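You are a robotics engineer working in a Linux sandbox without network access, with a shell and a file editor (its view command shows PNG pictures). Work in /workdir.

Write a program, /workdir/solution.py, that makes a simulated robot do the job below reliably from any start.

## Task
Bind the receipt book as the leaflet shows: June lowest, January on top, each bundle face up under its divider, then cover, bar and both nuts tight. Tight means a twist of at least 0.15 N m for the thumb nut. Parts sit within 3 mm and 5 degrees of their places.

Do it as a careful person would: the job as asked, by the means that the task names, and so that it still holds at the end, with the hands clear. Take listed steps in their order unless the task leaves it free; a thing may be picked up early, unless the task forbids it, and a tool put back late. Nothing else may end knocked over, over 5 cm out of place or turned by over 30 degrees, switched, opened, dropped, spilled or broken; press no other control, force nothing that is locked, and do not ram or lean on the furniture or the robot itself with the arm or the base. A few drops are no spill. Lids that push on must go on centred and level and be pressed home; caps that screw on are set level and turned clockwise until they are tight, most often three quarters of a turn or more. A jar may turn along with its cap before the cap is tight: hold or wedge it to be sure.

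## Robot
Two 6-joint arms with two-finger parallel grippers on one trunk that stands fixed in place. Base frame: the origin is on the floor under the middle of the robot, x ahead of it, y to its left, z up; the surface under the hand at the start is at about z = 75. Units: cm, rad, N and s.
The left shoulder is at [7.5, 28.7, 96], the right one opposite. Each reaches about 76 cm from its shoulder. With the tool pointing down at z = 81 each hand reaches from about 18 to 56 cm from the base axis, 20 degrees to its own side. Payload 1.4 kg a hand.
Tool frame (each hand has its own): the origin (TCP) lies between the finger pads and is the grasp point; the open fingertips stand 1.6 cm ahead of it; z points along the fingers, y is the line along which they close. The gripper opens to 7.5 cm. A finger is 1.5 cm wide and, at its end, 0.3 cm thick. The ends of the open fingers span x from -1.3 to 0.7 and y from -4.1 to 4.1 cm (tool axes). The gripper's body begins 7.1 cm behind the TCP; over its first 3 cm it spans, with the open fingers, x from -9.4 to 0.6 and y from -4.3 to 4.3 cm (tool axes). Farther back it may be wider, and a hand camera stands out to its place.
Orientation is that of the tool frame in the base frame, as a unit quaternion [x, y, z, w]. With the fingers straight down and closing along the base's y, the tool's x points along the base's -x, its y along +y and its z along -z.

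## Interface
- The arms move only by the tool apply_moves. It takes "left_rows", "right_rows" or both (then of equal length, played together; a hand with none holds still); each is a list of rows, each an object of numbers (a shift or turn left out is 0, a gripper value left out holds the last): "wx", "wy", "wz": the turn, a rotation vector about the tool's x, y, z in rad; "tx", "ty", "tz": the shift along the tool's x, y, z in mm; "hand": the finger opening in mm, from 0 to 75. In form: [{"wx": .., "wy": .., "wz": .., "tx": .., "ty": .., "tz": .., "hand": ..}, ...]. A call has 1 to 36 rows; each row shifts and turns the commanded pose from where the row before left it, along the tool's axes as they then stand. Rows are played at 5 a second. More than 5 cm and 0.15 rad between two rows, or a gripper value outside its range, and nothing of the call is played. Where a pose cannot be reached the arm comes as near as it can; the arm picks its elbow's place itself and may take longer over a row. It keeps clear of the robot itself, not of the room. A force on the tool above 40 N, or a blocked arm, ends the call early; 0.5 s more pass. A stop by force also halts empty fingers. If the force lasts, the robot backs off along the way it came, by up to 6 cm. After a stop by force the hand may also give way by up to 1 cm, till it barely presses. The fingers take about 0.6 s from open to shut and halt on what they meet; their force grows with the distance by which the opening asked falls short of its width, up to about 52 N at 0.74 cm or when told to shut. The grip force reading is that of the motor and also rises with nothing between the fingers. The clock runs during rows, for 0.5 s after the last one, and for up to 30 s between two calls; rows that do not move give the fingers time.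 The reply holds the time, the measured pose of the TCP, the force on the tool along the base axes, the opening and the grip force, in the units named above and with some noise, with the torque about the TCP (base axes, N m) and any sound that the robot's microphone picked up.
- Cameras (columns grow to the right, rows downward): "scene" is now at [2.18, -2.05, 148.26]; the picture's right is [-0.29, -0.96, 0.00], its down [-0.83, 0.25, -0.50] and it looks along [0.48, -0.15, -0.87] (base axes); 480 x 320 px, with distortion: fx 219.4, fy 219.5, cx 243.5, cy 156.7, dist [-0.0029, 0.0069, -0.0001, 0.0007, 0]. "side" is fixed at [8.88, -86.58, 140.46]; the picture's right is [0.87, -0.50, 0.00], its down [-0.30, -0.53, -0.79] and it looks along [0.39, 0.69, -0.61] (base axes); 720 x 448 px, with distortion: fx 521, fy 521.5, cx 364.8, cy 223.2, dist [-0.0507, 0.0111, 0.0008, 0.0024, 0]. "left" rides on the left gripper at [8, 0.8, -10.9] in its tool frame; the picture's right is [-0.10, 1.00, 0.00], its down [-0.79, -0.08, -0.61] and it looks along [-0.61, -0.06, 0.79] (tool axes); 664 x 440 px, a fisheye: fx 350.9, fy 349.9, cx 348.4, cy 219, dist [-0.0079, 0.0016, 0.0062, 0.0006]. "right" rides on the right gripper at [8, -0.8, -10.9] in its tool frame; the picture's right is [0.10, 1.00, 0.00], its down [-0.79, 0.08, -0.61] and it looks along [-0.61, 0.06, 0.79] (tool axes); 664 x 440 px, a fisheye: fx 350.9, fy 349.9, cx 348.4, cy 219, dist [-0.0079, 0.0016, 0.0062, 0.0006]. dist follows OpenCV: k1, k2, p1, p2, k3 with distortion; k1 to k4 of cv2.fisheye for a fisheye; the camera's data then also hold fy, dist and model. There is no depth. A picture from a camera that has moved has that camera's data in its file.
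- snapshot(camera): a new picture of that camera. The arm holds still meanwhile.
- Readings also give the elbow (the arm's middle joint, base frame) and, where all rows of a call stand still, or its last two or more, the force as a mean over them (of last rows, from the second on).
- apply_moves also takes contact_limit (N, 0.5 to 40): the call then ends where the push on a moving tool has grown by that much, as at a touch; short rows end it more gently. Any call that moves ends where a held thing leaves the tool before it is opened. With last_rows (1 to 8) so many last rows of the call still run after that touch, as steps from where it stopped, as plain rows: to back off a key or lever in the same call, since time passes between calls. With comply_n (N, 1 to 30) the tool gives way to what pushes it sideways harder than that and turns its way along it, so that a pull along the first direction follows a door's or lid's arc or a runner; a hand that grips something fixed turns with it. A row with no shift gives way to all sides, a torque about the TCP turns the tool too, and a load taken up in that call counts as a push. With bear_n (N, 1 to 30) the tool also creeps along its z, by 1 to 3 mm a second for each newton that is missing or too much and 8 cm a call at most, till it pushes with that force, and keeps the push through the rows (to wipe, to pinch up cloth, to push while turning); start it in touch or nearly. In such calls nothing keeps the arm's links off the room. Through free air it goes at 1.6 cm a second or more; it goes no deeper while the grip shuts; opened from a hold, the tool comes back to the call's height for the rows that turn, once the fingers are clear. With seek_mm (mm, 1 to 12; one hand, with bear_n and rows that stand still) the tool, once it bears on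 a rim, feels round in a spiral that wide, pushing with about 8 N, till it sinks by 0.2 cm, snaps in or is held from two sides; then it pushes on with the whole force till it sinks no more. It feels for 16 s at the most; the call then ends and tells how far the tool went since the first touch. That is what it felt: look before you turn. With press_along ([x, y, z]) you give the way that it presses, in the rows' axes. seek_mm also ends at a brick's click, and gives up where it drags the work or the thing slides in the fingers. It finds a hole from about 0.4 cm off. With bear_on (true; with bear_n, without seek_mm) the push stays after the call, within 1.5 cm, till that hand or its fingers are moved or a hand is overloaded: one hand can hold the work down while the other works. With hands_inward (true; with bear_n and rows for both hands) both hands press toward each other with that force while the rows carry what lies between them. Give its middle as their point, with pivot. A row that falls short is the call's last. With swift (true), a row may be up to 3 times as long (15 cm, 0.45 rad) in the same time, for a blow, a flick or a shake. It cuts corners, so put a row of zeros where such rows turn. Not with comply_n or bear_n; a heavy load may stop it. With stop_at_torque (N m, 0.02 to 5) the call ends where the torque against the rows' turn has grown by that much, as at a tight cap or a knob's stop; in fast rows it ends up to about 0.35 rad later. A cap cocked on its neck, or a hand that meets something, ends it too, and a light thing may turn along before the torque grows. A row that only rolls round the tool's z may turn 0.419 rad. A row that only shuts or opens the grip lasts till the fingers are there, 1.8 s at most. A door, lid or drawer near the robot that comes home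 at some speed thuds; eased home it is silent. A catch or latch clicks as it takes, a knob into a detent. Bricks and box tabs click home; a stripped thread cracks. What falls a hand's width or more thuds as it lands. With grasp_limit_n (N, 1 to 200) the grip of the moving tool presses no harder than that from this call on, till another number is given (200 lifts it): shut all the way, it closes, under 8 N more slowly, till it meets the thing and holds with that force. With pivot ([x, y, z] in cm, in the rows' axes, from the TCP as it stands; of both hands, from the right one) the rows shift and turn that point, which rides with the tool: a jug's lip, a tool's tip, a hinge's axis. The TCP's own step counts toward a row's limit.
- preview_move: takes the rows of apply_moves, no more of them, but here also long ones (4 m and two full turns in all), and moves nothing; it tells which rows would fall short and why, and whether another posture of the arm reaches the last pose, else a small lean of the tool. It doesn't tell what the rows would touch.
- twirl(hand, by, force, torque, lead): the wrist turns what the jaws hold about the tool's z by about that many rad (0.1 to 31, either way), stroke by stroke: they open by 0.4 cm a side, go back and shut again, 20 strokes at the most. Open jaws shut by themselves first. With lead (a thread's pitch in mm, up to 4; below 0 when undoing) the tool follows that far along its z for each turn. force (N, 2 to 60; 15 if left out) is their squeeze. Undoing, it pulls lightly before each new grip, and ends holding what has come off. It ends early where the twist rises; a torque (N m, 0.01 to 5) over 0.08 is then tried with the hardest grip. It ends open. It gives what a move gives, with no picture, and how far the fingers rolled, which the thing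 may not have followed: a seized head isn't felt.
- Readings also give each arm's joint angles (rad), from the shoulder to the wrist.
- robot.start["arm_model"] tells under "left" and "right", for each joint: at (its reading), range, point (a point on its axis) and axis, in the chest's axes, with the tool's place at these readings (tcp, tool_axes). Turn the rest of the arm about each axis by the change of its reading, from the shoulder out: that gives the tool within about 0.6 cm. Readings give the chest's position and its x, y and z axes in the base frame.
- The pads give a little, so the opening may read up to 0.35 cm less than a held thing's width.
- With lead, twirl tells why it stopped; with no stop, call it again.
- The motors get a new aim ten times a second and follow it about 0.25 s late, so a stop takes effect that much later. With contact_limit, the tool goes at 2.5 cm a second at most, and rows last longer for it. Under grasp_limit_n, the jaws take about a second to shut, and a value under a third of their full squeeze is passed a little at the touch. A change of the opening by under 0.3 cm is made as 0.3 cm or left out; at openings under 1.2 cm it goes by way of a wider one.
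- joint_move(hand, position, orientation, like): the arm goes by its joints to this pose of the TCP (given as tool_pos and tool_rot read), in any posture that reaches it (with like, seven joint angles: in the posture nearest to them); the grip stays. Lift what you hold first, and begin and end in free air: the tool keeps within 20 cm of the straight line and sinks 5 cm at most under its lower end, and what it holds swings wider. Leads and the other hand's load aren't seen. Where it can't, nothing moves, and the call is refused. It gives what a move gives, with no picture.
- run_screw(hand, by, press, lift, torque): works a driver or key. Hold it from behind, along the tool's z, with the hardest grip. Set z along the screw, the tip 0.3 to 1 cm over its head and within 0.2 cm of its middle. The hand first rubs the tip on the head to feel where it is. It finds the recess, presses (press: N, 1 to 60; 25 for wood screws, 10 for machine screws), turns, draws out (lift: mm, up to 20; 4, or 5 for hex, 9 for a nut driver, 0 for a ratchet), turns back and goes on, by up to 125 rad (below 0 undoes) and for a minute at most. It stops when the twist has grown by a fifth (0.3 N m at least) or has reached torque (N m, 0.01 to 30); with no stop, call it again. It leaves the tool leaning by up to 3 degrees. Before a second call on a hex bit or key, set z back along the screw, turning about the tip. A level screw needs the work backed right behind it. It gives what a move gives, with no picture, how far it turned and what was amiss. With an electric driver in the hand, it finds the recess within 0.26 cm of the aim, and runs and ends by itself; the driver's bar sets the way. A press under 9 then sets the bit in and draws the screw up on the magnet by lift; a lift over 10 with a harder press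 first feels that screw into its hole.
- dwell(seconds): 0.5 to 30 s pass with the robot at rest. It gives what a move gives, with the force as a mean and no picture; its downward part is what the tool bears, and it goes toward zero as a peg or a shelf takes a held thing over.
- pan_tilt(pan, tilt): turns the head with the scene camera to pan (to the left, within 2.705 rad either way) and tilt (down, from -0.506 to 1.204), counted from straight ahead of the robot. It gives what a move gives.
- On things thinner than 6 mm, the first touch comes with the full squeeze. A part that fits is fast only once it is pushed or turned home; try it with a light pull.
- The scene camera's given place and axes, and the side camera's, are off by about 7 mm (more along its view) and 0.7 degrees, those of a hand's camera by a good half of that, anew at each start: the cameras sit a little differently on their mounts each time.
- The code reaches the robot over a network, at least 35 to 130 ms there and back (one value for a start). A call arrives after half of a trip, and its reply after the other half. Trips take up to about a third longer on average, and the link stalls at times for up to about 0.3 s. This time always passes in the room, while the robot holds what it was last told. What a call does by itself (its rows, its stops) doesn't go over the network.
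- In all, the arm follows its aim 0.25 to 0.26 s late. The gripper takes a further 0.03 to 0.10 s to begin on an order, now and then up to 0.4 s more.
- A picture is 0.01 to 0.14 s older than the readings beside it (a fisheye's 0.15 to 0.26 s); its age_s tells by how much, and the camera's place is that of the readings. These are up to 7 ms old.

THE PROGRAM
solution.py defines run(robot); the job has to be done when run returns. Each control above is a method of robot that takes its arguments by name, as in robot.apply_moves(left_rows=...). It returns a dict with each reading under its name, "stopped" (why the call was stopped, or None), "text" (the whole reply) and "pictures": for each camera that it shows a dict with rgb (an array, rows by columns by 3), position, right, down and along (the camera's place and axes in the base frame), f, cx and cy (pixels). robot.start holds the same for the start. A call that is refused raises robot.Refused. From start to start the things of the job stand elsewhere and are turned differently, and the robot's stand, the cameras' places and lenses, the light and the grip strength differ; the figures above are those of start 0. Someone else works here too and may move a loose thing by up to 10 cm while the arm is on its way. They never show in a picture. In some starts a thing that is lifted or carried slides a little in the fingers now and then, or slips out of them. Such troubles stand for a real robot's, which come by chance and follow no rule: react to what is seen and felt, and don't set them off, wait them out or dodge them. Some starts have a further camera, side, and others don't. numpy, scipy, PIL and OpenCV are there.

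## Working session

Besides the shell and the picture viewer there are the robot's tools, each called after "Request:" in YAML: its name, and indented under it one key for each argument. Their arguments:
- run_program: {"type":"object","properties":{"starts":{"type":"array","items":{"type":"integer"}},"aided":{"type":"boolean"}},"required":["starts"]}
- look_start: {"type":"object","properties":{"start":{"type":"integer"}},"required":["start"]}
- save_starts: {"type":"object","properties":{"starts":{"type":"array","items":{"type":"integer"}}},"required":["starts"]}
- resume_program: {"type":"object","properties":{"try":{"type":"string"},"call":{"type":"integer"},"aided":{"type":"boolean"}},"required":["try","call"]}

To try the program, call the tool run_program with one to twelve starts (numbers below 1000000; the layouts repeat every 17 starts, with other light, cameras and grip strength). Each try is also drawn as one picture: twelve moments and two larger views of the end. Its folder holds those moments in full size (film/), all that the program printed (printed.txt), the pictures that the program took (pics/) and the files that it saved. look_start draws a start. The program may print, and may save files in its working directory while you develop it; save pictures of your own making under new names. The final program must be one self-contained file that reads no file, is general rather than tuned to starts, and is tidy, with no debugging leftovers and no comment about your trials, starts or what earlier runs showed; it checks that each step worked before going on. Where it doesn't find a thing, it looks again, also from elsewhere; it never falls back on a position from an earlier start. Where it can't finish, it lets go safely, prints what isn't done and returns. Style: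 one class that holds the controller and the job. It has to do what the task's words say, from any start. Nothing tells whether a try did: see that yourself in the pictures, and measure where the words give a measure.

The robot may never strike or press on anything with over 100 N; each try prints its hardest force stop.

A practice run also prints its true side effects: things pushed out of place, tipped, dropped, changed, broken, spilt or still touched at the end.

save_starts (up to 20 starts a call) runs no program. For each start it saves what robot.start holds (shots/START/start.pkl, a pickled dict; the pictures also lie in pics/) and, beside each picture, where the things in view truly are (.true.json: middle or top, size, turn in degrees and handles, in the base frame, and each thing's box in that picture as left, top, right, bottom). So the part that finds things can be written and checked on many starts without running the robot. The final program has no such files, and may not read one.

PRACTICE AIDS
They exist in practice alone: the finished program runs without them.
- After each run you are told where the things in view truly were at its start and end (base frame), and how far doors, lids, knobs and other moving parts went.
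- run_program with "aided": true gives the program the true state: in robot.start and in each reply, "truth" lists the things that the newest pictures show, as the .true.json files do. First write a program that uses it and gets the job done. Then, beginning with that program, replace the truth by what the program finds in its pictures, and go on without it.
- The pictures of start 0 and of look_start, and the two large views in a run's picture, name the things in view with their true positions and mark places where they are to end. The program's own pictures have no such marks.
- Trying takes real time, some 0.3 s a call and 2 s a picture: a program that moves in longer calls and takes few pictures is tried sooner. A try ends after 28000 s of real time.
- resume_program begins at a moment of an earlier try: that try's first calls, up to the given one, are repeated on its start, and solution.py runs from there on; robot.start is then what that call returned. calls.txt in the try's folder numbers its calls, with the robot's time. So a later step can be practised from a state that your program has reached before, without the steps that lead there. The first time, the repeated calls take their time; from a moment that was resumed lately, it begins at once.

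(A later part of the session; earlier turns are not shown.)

```bash
cd /workdir && cat src/b_map.py src/c_job.py
```

```text
# ---------------------------------------------------------------- calibration and naming

def rest_height(kind):
    return {"board": DESK, "nut": TRAY}.get(kind, RISER) + SIZE[kind][2]


def calibrate(arms, sightings):
    """Adjusts the arms' errors and the sighted things' poses till the pictures agree."""
    things = list({id(s.thing): s.thing for s in sightings if s.thing}.values())
    columns = {id(arm): 20 * k + np.arange(20) for k, arm in enumerate(arms)}
    columns.update({id(thing): 40 + 6 * k + np.arange(6) for k, thing in enumerate(things)})
    state = np.concatenate([arm.errors for arm in arms] + [vector_of(thing.pose) for thing in things])
    mean = np.concatenate([ERROR_MEAN] * 2 + [vector_of(level(t.pose, rest_height(t.kind))) for t in things])
    spread = np.concatenate([ERROR_SPREAD] * 2
                            + [(50, 50, 0.4 if t.kind == "sheet" else 0.05, 0.003, 0.003, 1) for t in things])
    nudges = 1e-5 * np.eye(27, 26, -1)
    for tolerance in (1e4, 300, 50, 15, 10):
        normal, pull = np.diag(spread ** -2.0), (state - mean) / spread ** 2
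        for s in sightings:
            arm, used = s.view.arm, columns[id(s.view.arm)]
            errors = state[used] + nudges[:, :20]
            relative = inv(camera_mount(arm, errors))
            if s.thing:
                used = np.r_[used, columns[id(s.thing)]]
                place = pose_of(state[used[20:]] + nudges[:, 20:])
                relative = relative @ inv(true_pose(arm, s.view.angles, errors)) @ place
            root, rest = s.fit.evidence[:, :6], s.fit.evidence[:, 6]
            noise = root * ([0.08] * 3 + [0.004] * 3)
            whiten = inv(np.linalg.cholesky(np.eye(6) + noise @ noise.T))
            misses = (vector_of(inv(s.fit.relative) @ relative) @ root.T + rest) @ whiten.T
            slope = (misses[1:len(used) + 1] - misses[0]) / 1e-5
            weight = 1 / (1 + misses[0] @ misses[0] / tolerance)
            normal[np.ix_(used, used)] += weight * slope @ slope.T
            pull[used] += weight * slope @ misses[0]
        state = state - np.linalg.solve(normal, pull)
    for arm in arms:
        arm.errors = state[columns[id(arm)]]
    for thing in things:
        thing.pose = pose_of(state[columns[id(thing)]])


def looked_at(view, z):
    """The middle of what the view shows at this height."""
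    sight = view.pose[:3, :3] @ [0, -0.15 * view.fisheye, 1]
    return at(*(view.pose[:3, 3] + sight * (z - view.pose[2, 3]) / min(sight[2], -0.3)))


def upright(view):
    """The pose of a camera whose tilt is still unknown: the one from which the sheets look right."""
    trials = []
    for roll in 0.06 * np.arange(-2, 3):
        for pitch in 0.04 * np.arange(-5, 6):
            trial = Record(**{**vars(view), "pose": pose_of([0, 0, 0, roll, pitch, 0]) @ view.pose})
            trial.pose[:3, 3] = view.pose[:3, 3]
            found = detect(trial, "sheet", looked_at(trial, rest_height("sheet")), 20, 0.07 * np.arange(-3, 4), 4)
            trials.append((sum(f.score for f in found), trial.pose))
    return max(trials, key=lambda trial: trial[0])[1]


def best_fit(view, kind, poses, spread, searches=((6, 3, 2),), least=0.66):
    fits = [fit(view, kind, pose, spread, radii) for pose, radii in product(poses, searches)]
    fits = [f for f in fits if f.seen > 0.45 and f.quality > least and f.strain < 5]
    return max(fits, key=lambda f: f.quality - 0.01 * f.strain, default=None)


def locate(view, kind, pose, span, spread, least=0.66):
    """The thing's pose in the picture, if it lies about where it is expected."""
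    turns = [0.0] if kind == "nut" else 0.05 * np.arange(-3, 4)
    poses = [found.pose for found in detect(view, kind, pose, span, turns, 3)]
    return best_fit(view, kind, poses + [pose], spread, ((6, 3, 2), (12, 6, 3, 2)), least)


def locate_nut(views, place):
    """The pose of a nut that lies at about this place, whichever way up, by all of these views."""
    guesses = [[found.pose for kind in ("nut", "brass") for found in detect(view, kind, place, 1.8, [0.0], 1)] + [place]
               for view in views]
    flat, askew = [(0, 0), (np.pi, 0)], product(np.pi / 6 * np.arange(1, 6), np.pi / 6 * np.arange(12))
    best, quality = None, 0.55
    for tip, yaw in [*flat, *askew]:
        spread, doubt = (ROUGH, 0.0) if (tip, yaw) in flat else (LOOSE, 0.05 + 0.1 * abs(np.cos(tip)))
        fits = [best_fit(view, "nut", [pose @ at(yaw=yaw) @ pitched(tip) for pose in poses], spread, [(9, 5, 3, 2)], 0.4)
                for view, poses in zip(views, guesses)]
        if all(fits) and np.mean([f.quality for f in fits]) - doubt > quality:
            best, quality = fits, np.mean([f.quality for f in fits]) - doubt
        if tip and quality > 0.8:
            break
    if not best:
        return None
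    sights = [(f.pose - view.pose)[:3, 3] for f, view in zip(best, views)]
    weights = [np.eye(3) - 0.99 * np.outer(sight, sight) / (sight @ sight) for sight in sights]
    middle = np.linalg.solve(sum(weights), sum(weight @ f.pose[:3, 3] for weight, f in zip(weights, best)))
    axis = sum(f.pose[:3, 2] for f in best)
    tip, yaw = np.arctan2(norm(axis[:2]), axis[2]), np.arctan2(axis[1], axis[0])
    if np.sin(tip) < 0.2:
        tip, yaw = np.pi * round(tip / np.pi), 0.0
    return Record(pose=at(*middle, yaw) @ pitched(tip), quality=quality, fits=best)


def slid_to(view, pose, z):
    """The pose, moved along the line of sight to the given height."""
    sight = (pose - view.pose)[:3, 3]
    return at(*sight * (z - pose[2, 3]) / sight[2]) @ pose


def make_thing(name, pose=None):
    return Record(name=name, kind=name.split()[-1], pose=pose, origin=pose, lost=pose is None, misses=0, decoys=[])


class Binder:
    """The controller and the job."""

    def __init__(self, robot):
        self.robot = robot
        self.arms = [make_arm(robot.start, side) for side in ("left", "right")]
        self.things = {}
        self.stack = []
        self.done = []
        self.free_spots = []
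        self.book_seen_by = None

    # ------------------------------------------------------------ moving

    def rows_to(self, arm, goals, pace=3.0, spin=0.11, push=(0, 0, 0)):
        """Rows that ease the tool through these true poses, leading each joint by its lag and for the push (N)."""
        poses = [true_pose(arm, arm.aim), *goals]
        legs = np.array([vector_of(inv(a) @ b) for a, b in zip(poses, goals)])
        ends = np.r_[0, np.cumsum(np.maximum(norm(legs[:, :3], axis=1) / pace, norm(legs[:, 3:], axis=1) / spin) + 1e-6)]
        times = np.linspace(0, 1, int(ends[-1] + 2.7))[1:]
        rows = []
        for place in np.interp(ends[-1] * (times - 0.05 * np.sin(2 * np.pi * times)), ends, np.arange(len(poses))):
            leg = min(int(place), len(goals) - 1)
            angles = solve_angles(arm, between(poses[leg], poses[leg + 1], place - leg), arm.aim, margin=0.04)[0]
            arm.lag, arm.aim = np.clip(arm.lag + 8 * (angles - arm.aim), -LAG, LAG), angles
            before, arm.command = arm.command, read_pose(arm, angles + arm.lag + lead_for(arm, angles, push))
            rows += rows_between(before, arm.command)
        return rows

    def play(self, arm, rows, free=True, **options):
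        """Plays the rows and returns why they were stopped, if so. In free air the arm's droop is learnt."""
        for first in range(0, len(rows), 36):
            reply = self.robot.apply_moves(**{arm.side + "_rows": rows[first:first + 36]}, **options)
            upset = reply["stopped"] or any("reach" in key or "short" in key for key in reply)
            if upset:
                break
        angles = np.array(reply[arm.side + "_joint angles"])[JOINTS]
        pose = read_pose(arm, angles)
        pose[:3, 3] = reply[arm.side + "_tool_pos"]
        angles = solve_angles(arm, pose, angles, read_pose, -0.01)[0]
        arm.angles, arm.gap = angles - PLAY * arm.lag / LAG, reply[arm.side + "_finger_gap"]
        arm.force, arm.torque = np.array(reply[arm.side + "_force"]), np.array(reply[arm.side + "_ft_torque"])
        if upset:
            arm.command, arm.aim = pose, angles - arm.lag
        elif free:
            arm.aim = arm.aim + 0.6 * (arm.angles - arm.aim)
            arm.command = read_pose(arm, arm.aim + arm.lag)
        return reply["stopped"]

    def move(self, arm, *goals, free=True, **speeds):
        stopped = self.play(arm, self.rows_to(arm, goals, **speeds), free)
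        if stopped:
            raise RuntimeError(f"the {arm.side} hand was stopped: {stopped}")
        if arm.holds and arm.gap < SIZE[arm.holds.kind][1] - 0.9:
            raise RuntimeError(f"the {arm.holds.name} slipped out of the fingers")

    def sink(self, arm, goal, drop, within):
        """Comes down to the goal through free air in short steps, each corrected by the readings."""
        for _ in range(3):
            for height in np.linspace(drop, 0, 4):
                self.move(arm, at(z=height) @ goal, pace=0.6)
            miss = inv(level(goal)) @ level(self.tool(arm))
            if norm(miss[:2, 3]) < within and abs(yaw_of(miss)) < within / 4:
                break

    def travel(self, arm, goal):
        """Goes up, across and down to the goal: over the posts, but low over the trays with a load."""
        start, ways = self.tool(arm), []
        steps = int(apart(start, goal) / 2)
        stations = [between(start, goal, k / max(steps, 1)) for k in range(steps + 1)]
        for leg in zip(stations, stations[1:]):
            places = [inv(self.things["board"].pose) @ at(z=LOW - way[2, 3]) @ way for way in leg if self.things]
            low = places and all(clear_of_book(p, 2.0) and (abs(p[:2, 3]) > [18, 10.5]).any() for p in places)
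            for way in leg:
                height = max(LOW if low else CRUISE, 0 if arm.holds else way[2, 3])
                ways.append(at(max(0, 26 - way[0, 3]), 0, height - way[2, 3]) @ way)
        self.move(arm, *ways, goal)

    def park(self, arm):
        rest = tool_at(26, 34 * arm.sign, 93)
        if apart(self.tool(arm), rest) > 4 or self.tool(arm)[2, 3] < 90:
            self.travel(arm, rest)

    def make_room(self, arm):
        self.park(self.other(arm))

    def other(self, arm):
        return self.arms[arm is self.arms[0]]

    def tool(self, arm):
        return true_pose(arm, arm.angles)

    def shut(self, arm, force):
        self.play(arm, [{"hand": 0.0}, {}], False, grasp_limit_n=force)

    def open(self, arm, gap=7.5):
        arm.holds = None
        for _ in range(3):
            if abs(arm.gap - gap) > 0.31:
                self.play(arm, [{"hand": 10 * gap}], False)

    # ------------------------------------------------------------ looking

    def look(self, arm):
        self.play(arm, [{}], False)
        view = make_view(self.robot.snapshot(camera=arm.side)["pictures"][arm.side])
        tool = self.tool(arm)
        view.arm, view.angles, view.pose = arm, arm.angles, tool @ camera_mount(arm)
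        return without(view, [carry(tool, hull) for hull in gripper_hulls(arm.gap)] + [PLATE])

    def look_from(self, arm, goal, shift=np.eye(4)):
        """A view from as near to this tool pose as the robot's plate, the book and the arm's reach allow."""
        hidden = max(0.0, 18.0 - (goal @ arm.mount)[0, 3])
        goal = shift @ at(hidden) @ goal @ pitched(0.04 * hidden)
        while not clear_of_book(inv(self.things["board"].pose) @ goal):
            goal = at(z=1.0) @ goal
        self.make_room(arm)
        self.travel(arm, within_reach(arm, goal))
        self.open(arm)
        return self.look(arm)

    def discover(self, view, marks, first):
        """Sightings of the board and of any sheets in the view; new ones join the marks."""
        if first:
            view.pose = upright(view)
        fits = [(kind, best_fit(view, kind, [found.pose], (1.0, 1.0, 1.0, 0.04, 0.04, 0.06)))
                for kind, count in (("board", 3), ("sheet", 16))
                for found in detect(view, kind, looked_at(view, rest_height(kind)), 26, 0.06 * np.arange(-4, 5), count)]
        sightings = []
        for kind, found in sorted((pair for pair in fits if pair[1]), key=lambda pair: -pair[1].quality):
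            if (found.seen < 0.65 or found.quality < 0.75 or found.worst < 0.45
                    or any(apart(s.fit.pose, found.pose) < 5 for s in sightings)):
                continue
            looks = np.array([likeness(view, found.pose, name) for name in (["board"] if kind == "board" else FACES)])
            if looks.max() < (max(0.45, likeness(view, found.pose, "cover")) if kind == "board" else 0.1):
                continue
            known = [m for m in marks if m.kind == kind
                     and apart(m.pose, found.pose) < (7 if np.mean(m.looks, 0).argmax() == looks.argmax() else 3)]
            if not known:
                known = [Record(kind=kind, pose=found.pose, looks=[])]
                marks += known
            known[0].looks.append(looks)
            sightings.append(Record(view=view, thing=known[0], fit=found))
        return sightings

    def survey_poses(self, arm, marks):
        """Views from high up, then from all sides of what has been found so far."""
        for y, z, yaw, lean, roll in ((20, 99, 0, 0.05, 0), (10, 96, -0.4, 0.15, -0.1), (24, 96, 0.35, 0.1, 0.1)):
            yield tool_at(28, y * arm.sign, z, yaw * arm.sign, lean, roll * arm.sign)
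        for x, y, z, yaw, lean, roll in ((-9, 2, 91, 0, 0.1, 0), (-12, 26, 89, 0, -0.1, 0), (-2, 30, 88, 0.4, 0.25, 0.15),
                                         (4, 16, 87, 0, 0.0, -0.15), (-14, 18, 88, -0.6, 0.35, 0),
                                         (-7, 2, 89, 0.3, 0.25, 0.2)):
            boards = [m for m in marks if m.kind == "board"]
            middle = max(boards, key=lambda m: len(m.looks)).pose[:2, 3] if boards else (42, 0)
            ahead = max(0, 27 - middle[0] - x)
            yield within_reach(arm, tool_at(middle[0] + x + ahead, middle[1] + y * arm.sign, z,
                                            yaw * arm.sign, lean - ahead / 20, roll * arm.sign))

    def survey(self):
        """Finds the things and, from the same pictures, the errors of both arms and their cameras."""
        marks, views, sightings, fingers = [], [], [], []
        for arm in self.arms[::-1]:
            self.make_room(arm)
            self.open(arm)
            for pose in self.survey_poses(arm, marks):
                self.move(arm, pose)
                views.append(self.look(arm))
                sightings += self.discover(views[-1], marks, sum(s.view.arm is arm for s in sightings) < 3)
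                calibrate(self.arms, sightings)
            mean = np.mean([view.rgb for view in views if view.arm is arm], 0).astype(np.uint8)
            view = Record(**{**vars(views[-1]), "rgb": mean, "pose": arm.mount, "clear": np.ones_like(views[-1].clear)})
            fingers.append(Record(view=view, thing=None, fit=fit(view, "fingers", np.eye(4), [0.4] * 3 + [0.01] * 3,
                                                                 (24, 12, 6, 3, 2))))
        self.name_marks(marks)
        for _ in range(2):
            calibrate(self.arms, sightings + fingers)
            sightings = []
            for view in views:
                view.pose = true_pose(view.arm, view.angles) @ camera_mount(view.arm)
                near = [t for t in self.things.values() if apart(t.pose, looked_at(view, TRAY)) < 22]
                sightings += [Record(view=view, thing=t, fit=locate(view, t.kind, t.pose, 2.0, ROUGH)) for t in near]
            sightings = [s for s in sightings if s.fit]
        calibrate(self.arms, sightings + fingers)
        self.views = views

    def name_marks(self, marks):
        merged = []
        for mark in sorted(marks, key=lambda m: -len(m.looks)):
            same = [m for m in merged if apart(m.pose, mark.pose) < 4]
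            if same:
                same[0].looks += mark.looks
            else:
                merged.append(mark)
        sheets = [m for m in merged if m.kind == "sheet"]
        boards = [m for m in merged if m.kind == "board"]
        if not boards or not sheets:
            raise RuntimeError("the back board and the sheets were not found")
        looks = np.array([np.average(m.looks, 0, np.max(m.looks, 1) ** 6) for m in sheets])
        pairs = [(FACES[n], sheets[k]) for k, n in zip(*linear_sum_assignment(-looks)) if looks[k, n] > 0.3]
        self.looks = looks
        for name, mark in [("board", boards[0])] + pairs:
            self.things[name] = make_thing(name, level(mark.pose, rest_height(name.split()[-1])))
```

```bash
cd /workdir && sed -n 1,300p src/a_core.py
```

```text
"""Binds the receipt book: twelve sheets, cover and bar go onto the posts, then both nuts.

Poses are 4 x 4 matrices, lengths are in cm. A part's frame lies in the middle of its top face,
x along it, y toward its holes; a nut's lies in the middle of its head, z away from its collar.
The book's frame lies on the back board, under the stack's middle.
"""
from contextlib import suppress
from functools import lru_cache
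from itertools import combinations, product
from types import SimpleNamespace as Record

import cv2
import numpy as np
from numpy.linalg import inv, norm
from scipy.optimize import linear_sum_assignment
from scipy.spatial import ConvexHull
from scipy.spatial.transform import Rotation

MONTHS = ["June", "May", "April", "March", "February", "January"]
FACES = [f"{month} {kind}" for month in MONTHS for kind in ("bundle", "divider")] + ["cover"]
NUTS = ["far nut", "near nut"]
ORDER = FACES + ["bar"] + NUTS
COLOURS = {
    "June bundle": (181, 176, 214), "June divider": (128, 85, 157),
    "May bundle": (179, 205, 230), "May divider": (75, 116, 193),
    "April bundle": (162, 188, 159), "April divider": (90, 168, 95),
    "March bundle": (231, 221, 163), "March divider": (246, 217, 69),
    "February bundle": (213, 182, 141), "February divider": (240, 144, 72),
    "January bundle": (214, 188, 188), "January divider": (238, 123, 156),
    "cover": (126, 62, 66), "board": (126, 62, 66), "bar": (200, 195, 187),
}
# The months' block letters: width against height, and strokes through points of a 5 by 9 grid.
LETTERS = {
    "A": (0.57, "08 20 48,16 36"), "B": (0.55, "04 34 42 41 30 00 08 38 47 45 34"),
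    "E": (0.47, "40 00 08 48,04 44"), "F": (0.46, "40 00 08,04 44"), "J": (0.53, "40 47 38 18 07 05"),
    "M": (0.86, "08 00 10 28 30 40 48"), "N": (0.57, "08 00 48 40"), "P": (0.54, "08 00 30 41 43 34 04"),
    "R": (0.55, "08 00 30 41 43 34 04,34 45 48"), "U": (0.55, "00 07 18 38 47 40"), "Y": (0.52, "00 25 40,25 28"),
}
LABELS = {"board": (-5.0, 5.0, -2.7, 0.3), "cover": (-3.5, 3.5, -2.85, 0.65)}
SIZE = {"sheet": (13.2, 5.8, 0.5), "bundle": (13.2, 5.8, 0.9), "divider": (13.2, 5.8, 0.2),
        "cover": (13.6, 6.0, 0.4), "bar": (12.0, 1.8, 0.4), "board": (15.0, 6.6, 0.7),
        "nut": (2.48, 2.48, 1.0), "brass": (2.48, 2.48, 1.0), "barred": (13.6, 6.0, 0.4)}
DESK, BOOK, TRAY, RISER = 75.0, 75.75, 75.8, 76.7
POSTS = np.array([[-4.0, 1.8], [4.0, 1.8]])
POST_HEIGHT, POST_RADIUS, HOLE_RADIUS = 8.6, 0.24, 0.35
FINGERTIP = 1.5
# The tool's height on its way over the trays, and over the posts.
LOW, CRUISE = 81.8, 87.3
GRIP_FORCE = {"bundle": 14, "divider": 7, "cover": 14, "bar": 20, "nut": 15}
LEANS = np.radians([12, 8, 16, 4, 20, 0, -5, 24, -10, 28, 32])
# Where round the measured place of the posts a part is tried, one after the other.
PECKS = [(0, 0), (-0.16, 0), (0.16, 0), (0, 0.16), (0, -0.16), (-0.3, 0), (0.3, 0),
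         (-0.18, 0.2), (0.18, -0.2), (0.18, 0.2), (-0.18, -0.2), (0, 0.32), (0, -0.32)]
# How far a fitted pose may stray from the expected one (shifts, then turns).
LYING = (0.5, 0.5, 0.12, 0.008, 0.008, 0.05)
ROUGH = (0.7, 0.7, 0.4, 0.02, 0.02, 0.05)
HELD = (0.6, 0.25, 0.35, 0.05, 0.1, 0.04)
HELD_NUT = (0.12, 0.12, 0.25, 0.005, 0.005, 0.001)
AT_HEIGHT = (0.5, 0.5, 0.01, 0.005, 0.005, 0.001)
LOOSE = (0.7, 0.7, 0.6, 0.15, 0.12, 0.08)
JOINTS = [0, 1, 3, 4, 5, 6]
UP = np.array([0.0, 0.0, 1.0])

# An arm's errors: joint offsets, sag of shoulder and elbow, its own mount, its camera's mount.
ERROR_MEAN = np.r_[np.zeros(6), 0.005, 0.005, np.zeros(12)]
ERROR_SPREAD = np.r_[[0.02] * 3, [0.06] * 3, 0.005, 0.005, [1.0] * 3, [0.015] * 3, [0.35] * 3, [0.006] * 3]
# How far each link trails its command, and the part of that which the readings miss (rad).
LAG = np.array([4.0, 2.5, 2.0, 2.0, 3.5, 4.0]) * 1e-3
PLAY = np.array([2.0, 0.0, 0.0, 0.0, 0.8, 0.8]) * 1e-3
# The joints' stiffness (N cm a rad).
STIFFNESS = np.array([9000, 10000, 7000, 1100, 1100, 900])
# The plate that carries the arms.
PLATE = np.array([(x, y, z) for x in (5.0, 15.5) for y in (-45.0, 45.0) for z in (80.0, 85.0)])


# ---------------------------------------------------------------- poses and kinematics

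def pose_of(vector):
    """The pose with this shift and rotation vector; also for many at once."""
    vector = np.asarray(vector, float)
    pose = np.zeros(vector.shape[:-1] + (4, 4))
    turn = Rotation.from_rotvec(vector[..., 3:].reshape(-1, 3)).as_matrix()
    pose[..., :3, :3] = turn.reshape(vector.shape[:-1] + (3, 3))
    pose[..., :3, 3], pose[..., 3, 3] = vector[..., :3], 1
    return pose


def vector_of(pose):
    turn = Rotation.from_matrix(pose[..., :3, :3].reshape(-1, 3, 3)).as_rotvec()
    return np.concatenate([pose[..., :3, 3], turn.reshape(pose.shape[:-2] + (3,))], -1)


def at(x=0.0, y=0.0, z=0.0, yaw=0.0):
    c, s = np.cos(yaw), np.sin(yaw)
    return np.array([[c, -s, 0, x], [s, c, 0, y], [0, 0, 1, z], [0, 0, 0, 1.0]])


def pitched(angle):
    return pose_of([0, 0, 0, 0, angle, 0])


def tool_at(x=0.0, y=0.0, z=0.0, yaw=0.0, lean=0.0, roll=0.0):
    """A tool pose with the fingers down, their tips leaning forward by lean."""
    tilt = np.eye(4)
    tilt[:3, :3] = Rotation.from_euler("YX", [np.pi - lean, roll]).as_matrix()
    return at(x, y, z, yaw) @ tilt


def carry(pose, points):
    return np.asarray(points) @ pose[:3, :3].T + pose[:3, 3]


def yaw_of(pose):
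    return np.arctan2(-pose[0, 1], pose[1, 1])


def tilt_of(pose):
    return np.arccos(np.clip(pose[2, 2], -1, 1))


def lean_of(grip):
    return np.arctan2(-grip[2, 0], -grip[2, 2])


def apart(a, b):
    return norm(a[:2, 3] - b[:2, 3])


def level(pose, z=None):
    return at(pose[0, 3], pose[1, 3], pose[2, 3] if z is None else z, yaw_of(pose))


def between(a, b, share):
    pose = a @ pose_of(np.r_[0, 0, 0, share * vector_of(inv(a) @ b)[3:]])
    pose[:3, 3] = a[:3, 3] + share * (b[:3, 3] - a[:3, 3])
    return pose


def frame(axes, position):
    pose = np.eye(4)
    pose[:3, :3], pose[:3, 3] = Rotation.from_matrix(np.transpose(axes)).as_matrix(), position
    return pose


def make_arm(start, side):
    model, chest = start["arm_model"][side], frame(start["chest axes"], start["chest position"])
    points = carry(chest, np.array(model["point"])[JOINTS])
    axes = np.array(model["axis"])[JOINTS] @ chest[:3, :3].T
    screws = np.zeros((6, 4, 4))
    for screw, point, axis in zip(screws, points, axes / norm(axes, axis=1)[:, None]):
        screw[:3, :3], screw[:3, 3] = np.cross(np.eye(3), axis), np.cross(point, axis)
    home, picture = chest @ frame(model["tool_axes"], model["tcp"]), start["pictures"][side]
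    camera = frame([picture["right"], picture["down"], picture["along"]], picture["position"])
    angles = np.array(model["at"])[JOINTS]
    return Record(side=side, sign=1 if side == "left" else -1, screws=screws, home=home, zero=angles,
                  limits=np.array(model["range"])[JOINTS], base=at(*points[0]), mount=inv(home) @ camera,
                  errors=ERROR_MEAN.copy(), angles=angles, aim=angles, command=home,
                  lag=np.zeros(6), gap=7.5, holds=None, grip=None)


def read_pose(arm, angles):
    """The tool's pose as the robot reckons it from its joints."""
    turn = (angles - arm.zero)[..., None, None]
    steps = np.eye(4) + np.sin(turn) * arm.screws + (1 - np.cos(turn)) * (arm.screws @ arm.screws)
    pose = arm.home
    for joint in range(5, -1, -1):
        pose = steps[..., joint, :, :] @ pose
    return pose


def true_pose(arm, angles, errors=None):
    """The tool's pose with the arm's errors taken into account."""
    errors = arm.errors if errors is None else errors
    forearm = angles[..., 1] + angles[..., 2]
    elbow_load = 5.1 * np.sin(forearm - 0.24) + 1.6 * np.sin(forearm + angles[..., 3])
    actual = angles + errors[..., :6]
    actual[..., 1] += errors[..., 6] * (elbow_load + 8.5 * np.sin(angles[..., 1]))
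    actual[..., 2] += errors[..., 7] * elbow_load
    return arm.base @ pose_of(errors[..., 8:14]) @ inv(arm.base) @ read_pose(arm, actual)


def lead_for(arm, angles, force):
    """How far the joints' commands must lie beyond these angles for the tool to push with this force."""
    places = read_pose(arm, angles + 1e-4 * np.eye(7, 6, -1))[:, :3, 3]
    return (places[1:] - places[0]) / 1e-4 @ force / STIFFNESS


def camera_mount(arm, errors=None):
    return arm.mount @ pose_of((arm.errors if errors is None else errors)[..., 14:])


def bearing(arm, pose):
    return np.arctan2(*(pose - arm.base)[1::-1, 3])


def solve_angles(arm, goal, angles=None, forward=true_pose, margin=0.05):
    """Joint angles within the limits that come nearest to the goal, and by how much they miss."""
    if angles is None:
        angles = np.array([bearing(arm, goal), 0.6, 1.6, 0.8, 1.57, -yaw_of(at(yaw=-bearing(arm, goal)) @ goal)])
    low, high = arm.limits[:, 0] + margin * np.array([1, 1, 10, 1, 1, 1]), arm.limits[:, 1] - margin
    scale = np.array([1, 1, 1, 20, 20, 20])
    for _ in range(25):
        misses = vector_of(inv(goal) @ forward(arm, angles + 1e-4 * np.eye(7, 6, -1))) * scale
        slope = (misses[1:] - misses[0]) / 1e-4
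        step = -np.linalg.solve(slope @ slope.T + 0.1 * np.eye(6), slope @ misses[0])
        angles = np.clip(angles + step * 0.3 / max(0.3, abs(step).max()), low, high)
        if norm(misses[0]) < 0.02:
            break
    return angles, norm(misses[0])


def reaches(arm, *goals):
    """Whether the arm gets to all these poses with its camera clear of the robot's plate and its own foot."""
    for goal in goals:
        angles, miss = solve_angles(arm, goal, margin=0.06)
        for camera, room in ((read_pose(arm, angles) @ arm.mount, 0.0), (goal @ arm.mount, 0.7)):
            over_plate = camera[0, 3] + room < 19.3 and camera[2, 3] + room < 86.9
            if miss > 0.02 or over_plate or apart(camera, arm.base) + room < 10:
                return False
    return True


def within_reach(arm, goal):
    """The goal, drawn toward the middle of the arm's workspace as far as that is needed."""
    middle = tool_at(34, 24 * arm.sign, goal[2, 3], lean=0.4)
    poses = (between(goal, middle, share) for share in np.linspace(0, 1, 21))
    return next((pose for pose in poses if reaches(arm, pose)), middle)


def turning_range(arm, nut, grip):
    """The widest stretch of turns about a nut's axis over which the arm keeps this grip with reach to spare."""
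    stretches = [[]]
    for turn in 0.15 * np.arange(-10, 11):
        if reaches(arm, nut @ at(1.0, yaw=turn) @ grip):
            stretches[-1].append(turn)
        else:
            stretches.append([])
    widest = max(stretches, key=len) or [0.0]
    return widest[0], widest[-1]


def rows_between(a, b, limits=(4.8, 0.145)):
    whole = vector_of(inv(a) @ b)
    count = int(max(norm(whole[:3]) / limits[0], norm(whole[3:]) / limits[1])) + 1
    poses = [between(a, b, k / count) for k in range(count + 1)]
    steps = [vector_of(inv(p) @ q) * [10, 10, 10, 1, 1, 1] for p, q in zip(poses, poses[1:])]
    return [dict(zip(("tx", "ty", "tz", "wx", "wy", "wz"), step.tolist())) for step in steps]


# ---------------------------------------------------------------- what things look like

def line(a, b, spacing=0.4):
    """Points along an edge, each followed by the edge's direction."""
    a, b = np.array(a, float), np.array(b, float)
    count = max(2, int(norm(b - a) / spacing))
    shares = (np.arange(count)[:, None] + 0.5) / count
    return np.c_[a + shares * (b - a), np.tile((b - a) / norm(b - a), (count, 1))]


def arc(x, y, z, radius, start=0.0, sweep=2 * np.pi, count=12):
    turn = start + sweep * (np.arange(count) + 0.5) / count
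    c, s = np.cos(turn), np.sin(turn)
    return np.c_[x + radius * c, y + radius * s, z + 0 * c, np.sign(sweep) * np.c_[-s, c, 0 * c]]


def rectangle(x0, x1, y0, y1, z=0.0):
    ends = [(x0, y0, z), (x1, y0, z), (x1, y1, z), (x0, y1, z)]
    return [line(ends[i - 1], ends[i]) for i in range(4)]


def corners(kind):
    length, width, height = SIZE[kind]
    middle = -0.6 if kind == "board" else 0.0
    return np.array([(middle + x * length / 2, y * width / 2, z)
                     for z in (0, -height) for x, y in ((-1, -1), (1, -1), (1, 1), (-1, 1))])


def nut_edges(eye):
    radius, front, rise = SIZE["nut"][0] / 2, np.arctan2(eye[1], eye[0]), eye[2] / norm(eye)
    way, flank = np.copysign(1, rise), radius * np.array([-np.sin(front), np.cos(front), 0])
    groups = [arc(0, 0, -0.62 * way, radius - 0.02, front - 1.2 * way, 2.4 * way, 10),
              np.vstack([line(k * (flank - 0.6 * UP), k * (flank + 0.6 * UP), 0.25) for k in (1, -1)])]
    if abs(rise) > 0.25:
        groups += [arc(0, 0, 0.6 * way, radius, front + (k + 0.5) * np.pi / 2, way * np.pi / 2, 8) for k in range(4)]
        groups += [arc(0, 0, 0.6 if rise > 0 else -1, 0.295, 0, -2 * way * np.pi)]
    else:
        groups += [arc(0, 0, 0.6 * way, radius, front + 1.2 * way, -2.4 * way, 10)]
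    if rise < 0.25:
        groups += [arc(0, 0, -1, 0.7, 0, -2 * np.pi)]
    return [("side", group) for group in groups]


def edges(kind, eye):
    """The edges of a thing that show from the eye, in named groups, in the thing's frame."""
    if kind == "fingers":
        inner = [(0.59, 0, 1.5), (-0.46, 0, 1.5), (-1.7, 0, 0.16), (-2.63, 0, -1.3), (-4.07, 0, -3.6)]
        outer = [(0.59, 0, 1.5), (0.59, 0.26, 1.5), (0.7, 0.67, -1.33), (0.76, 1.56, -3.6)]
        paths = [(np.array(path) + [0, 3.75, 0]) * [1, side, 1] for path in (inner, outer) for side in (1, -1)]
        return [("side", np.vstack([line(a, b, 0.2) for a, b in zip(path, path[1:])])) for path in paths]
    if kind == "nut":
```

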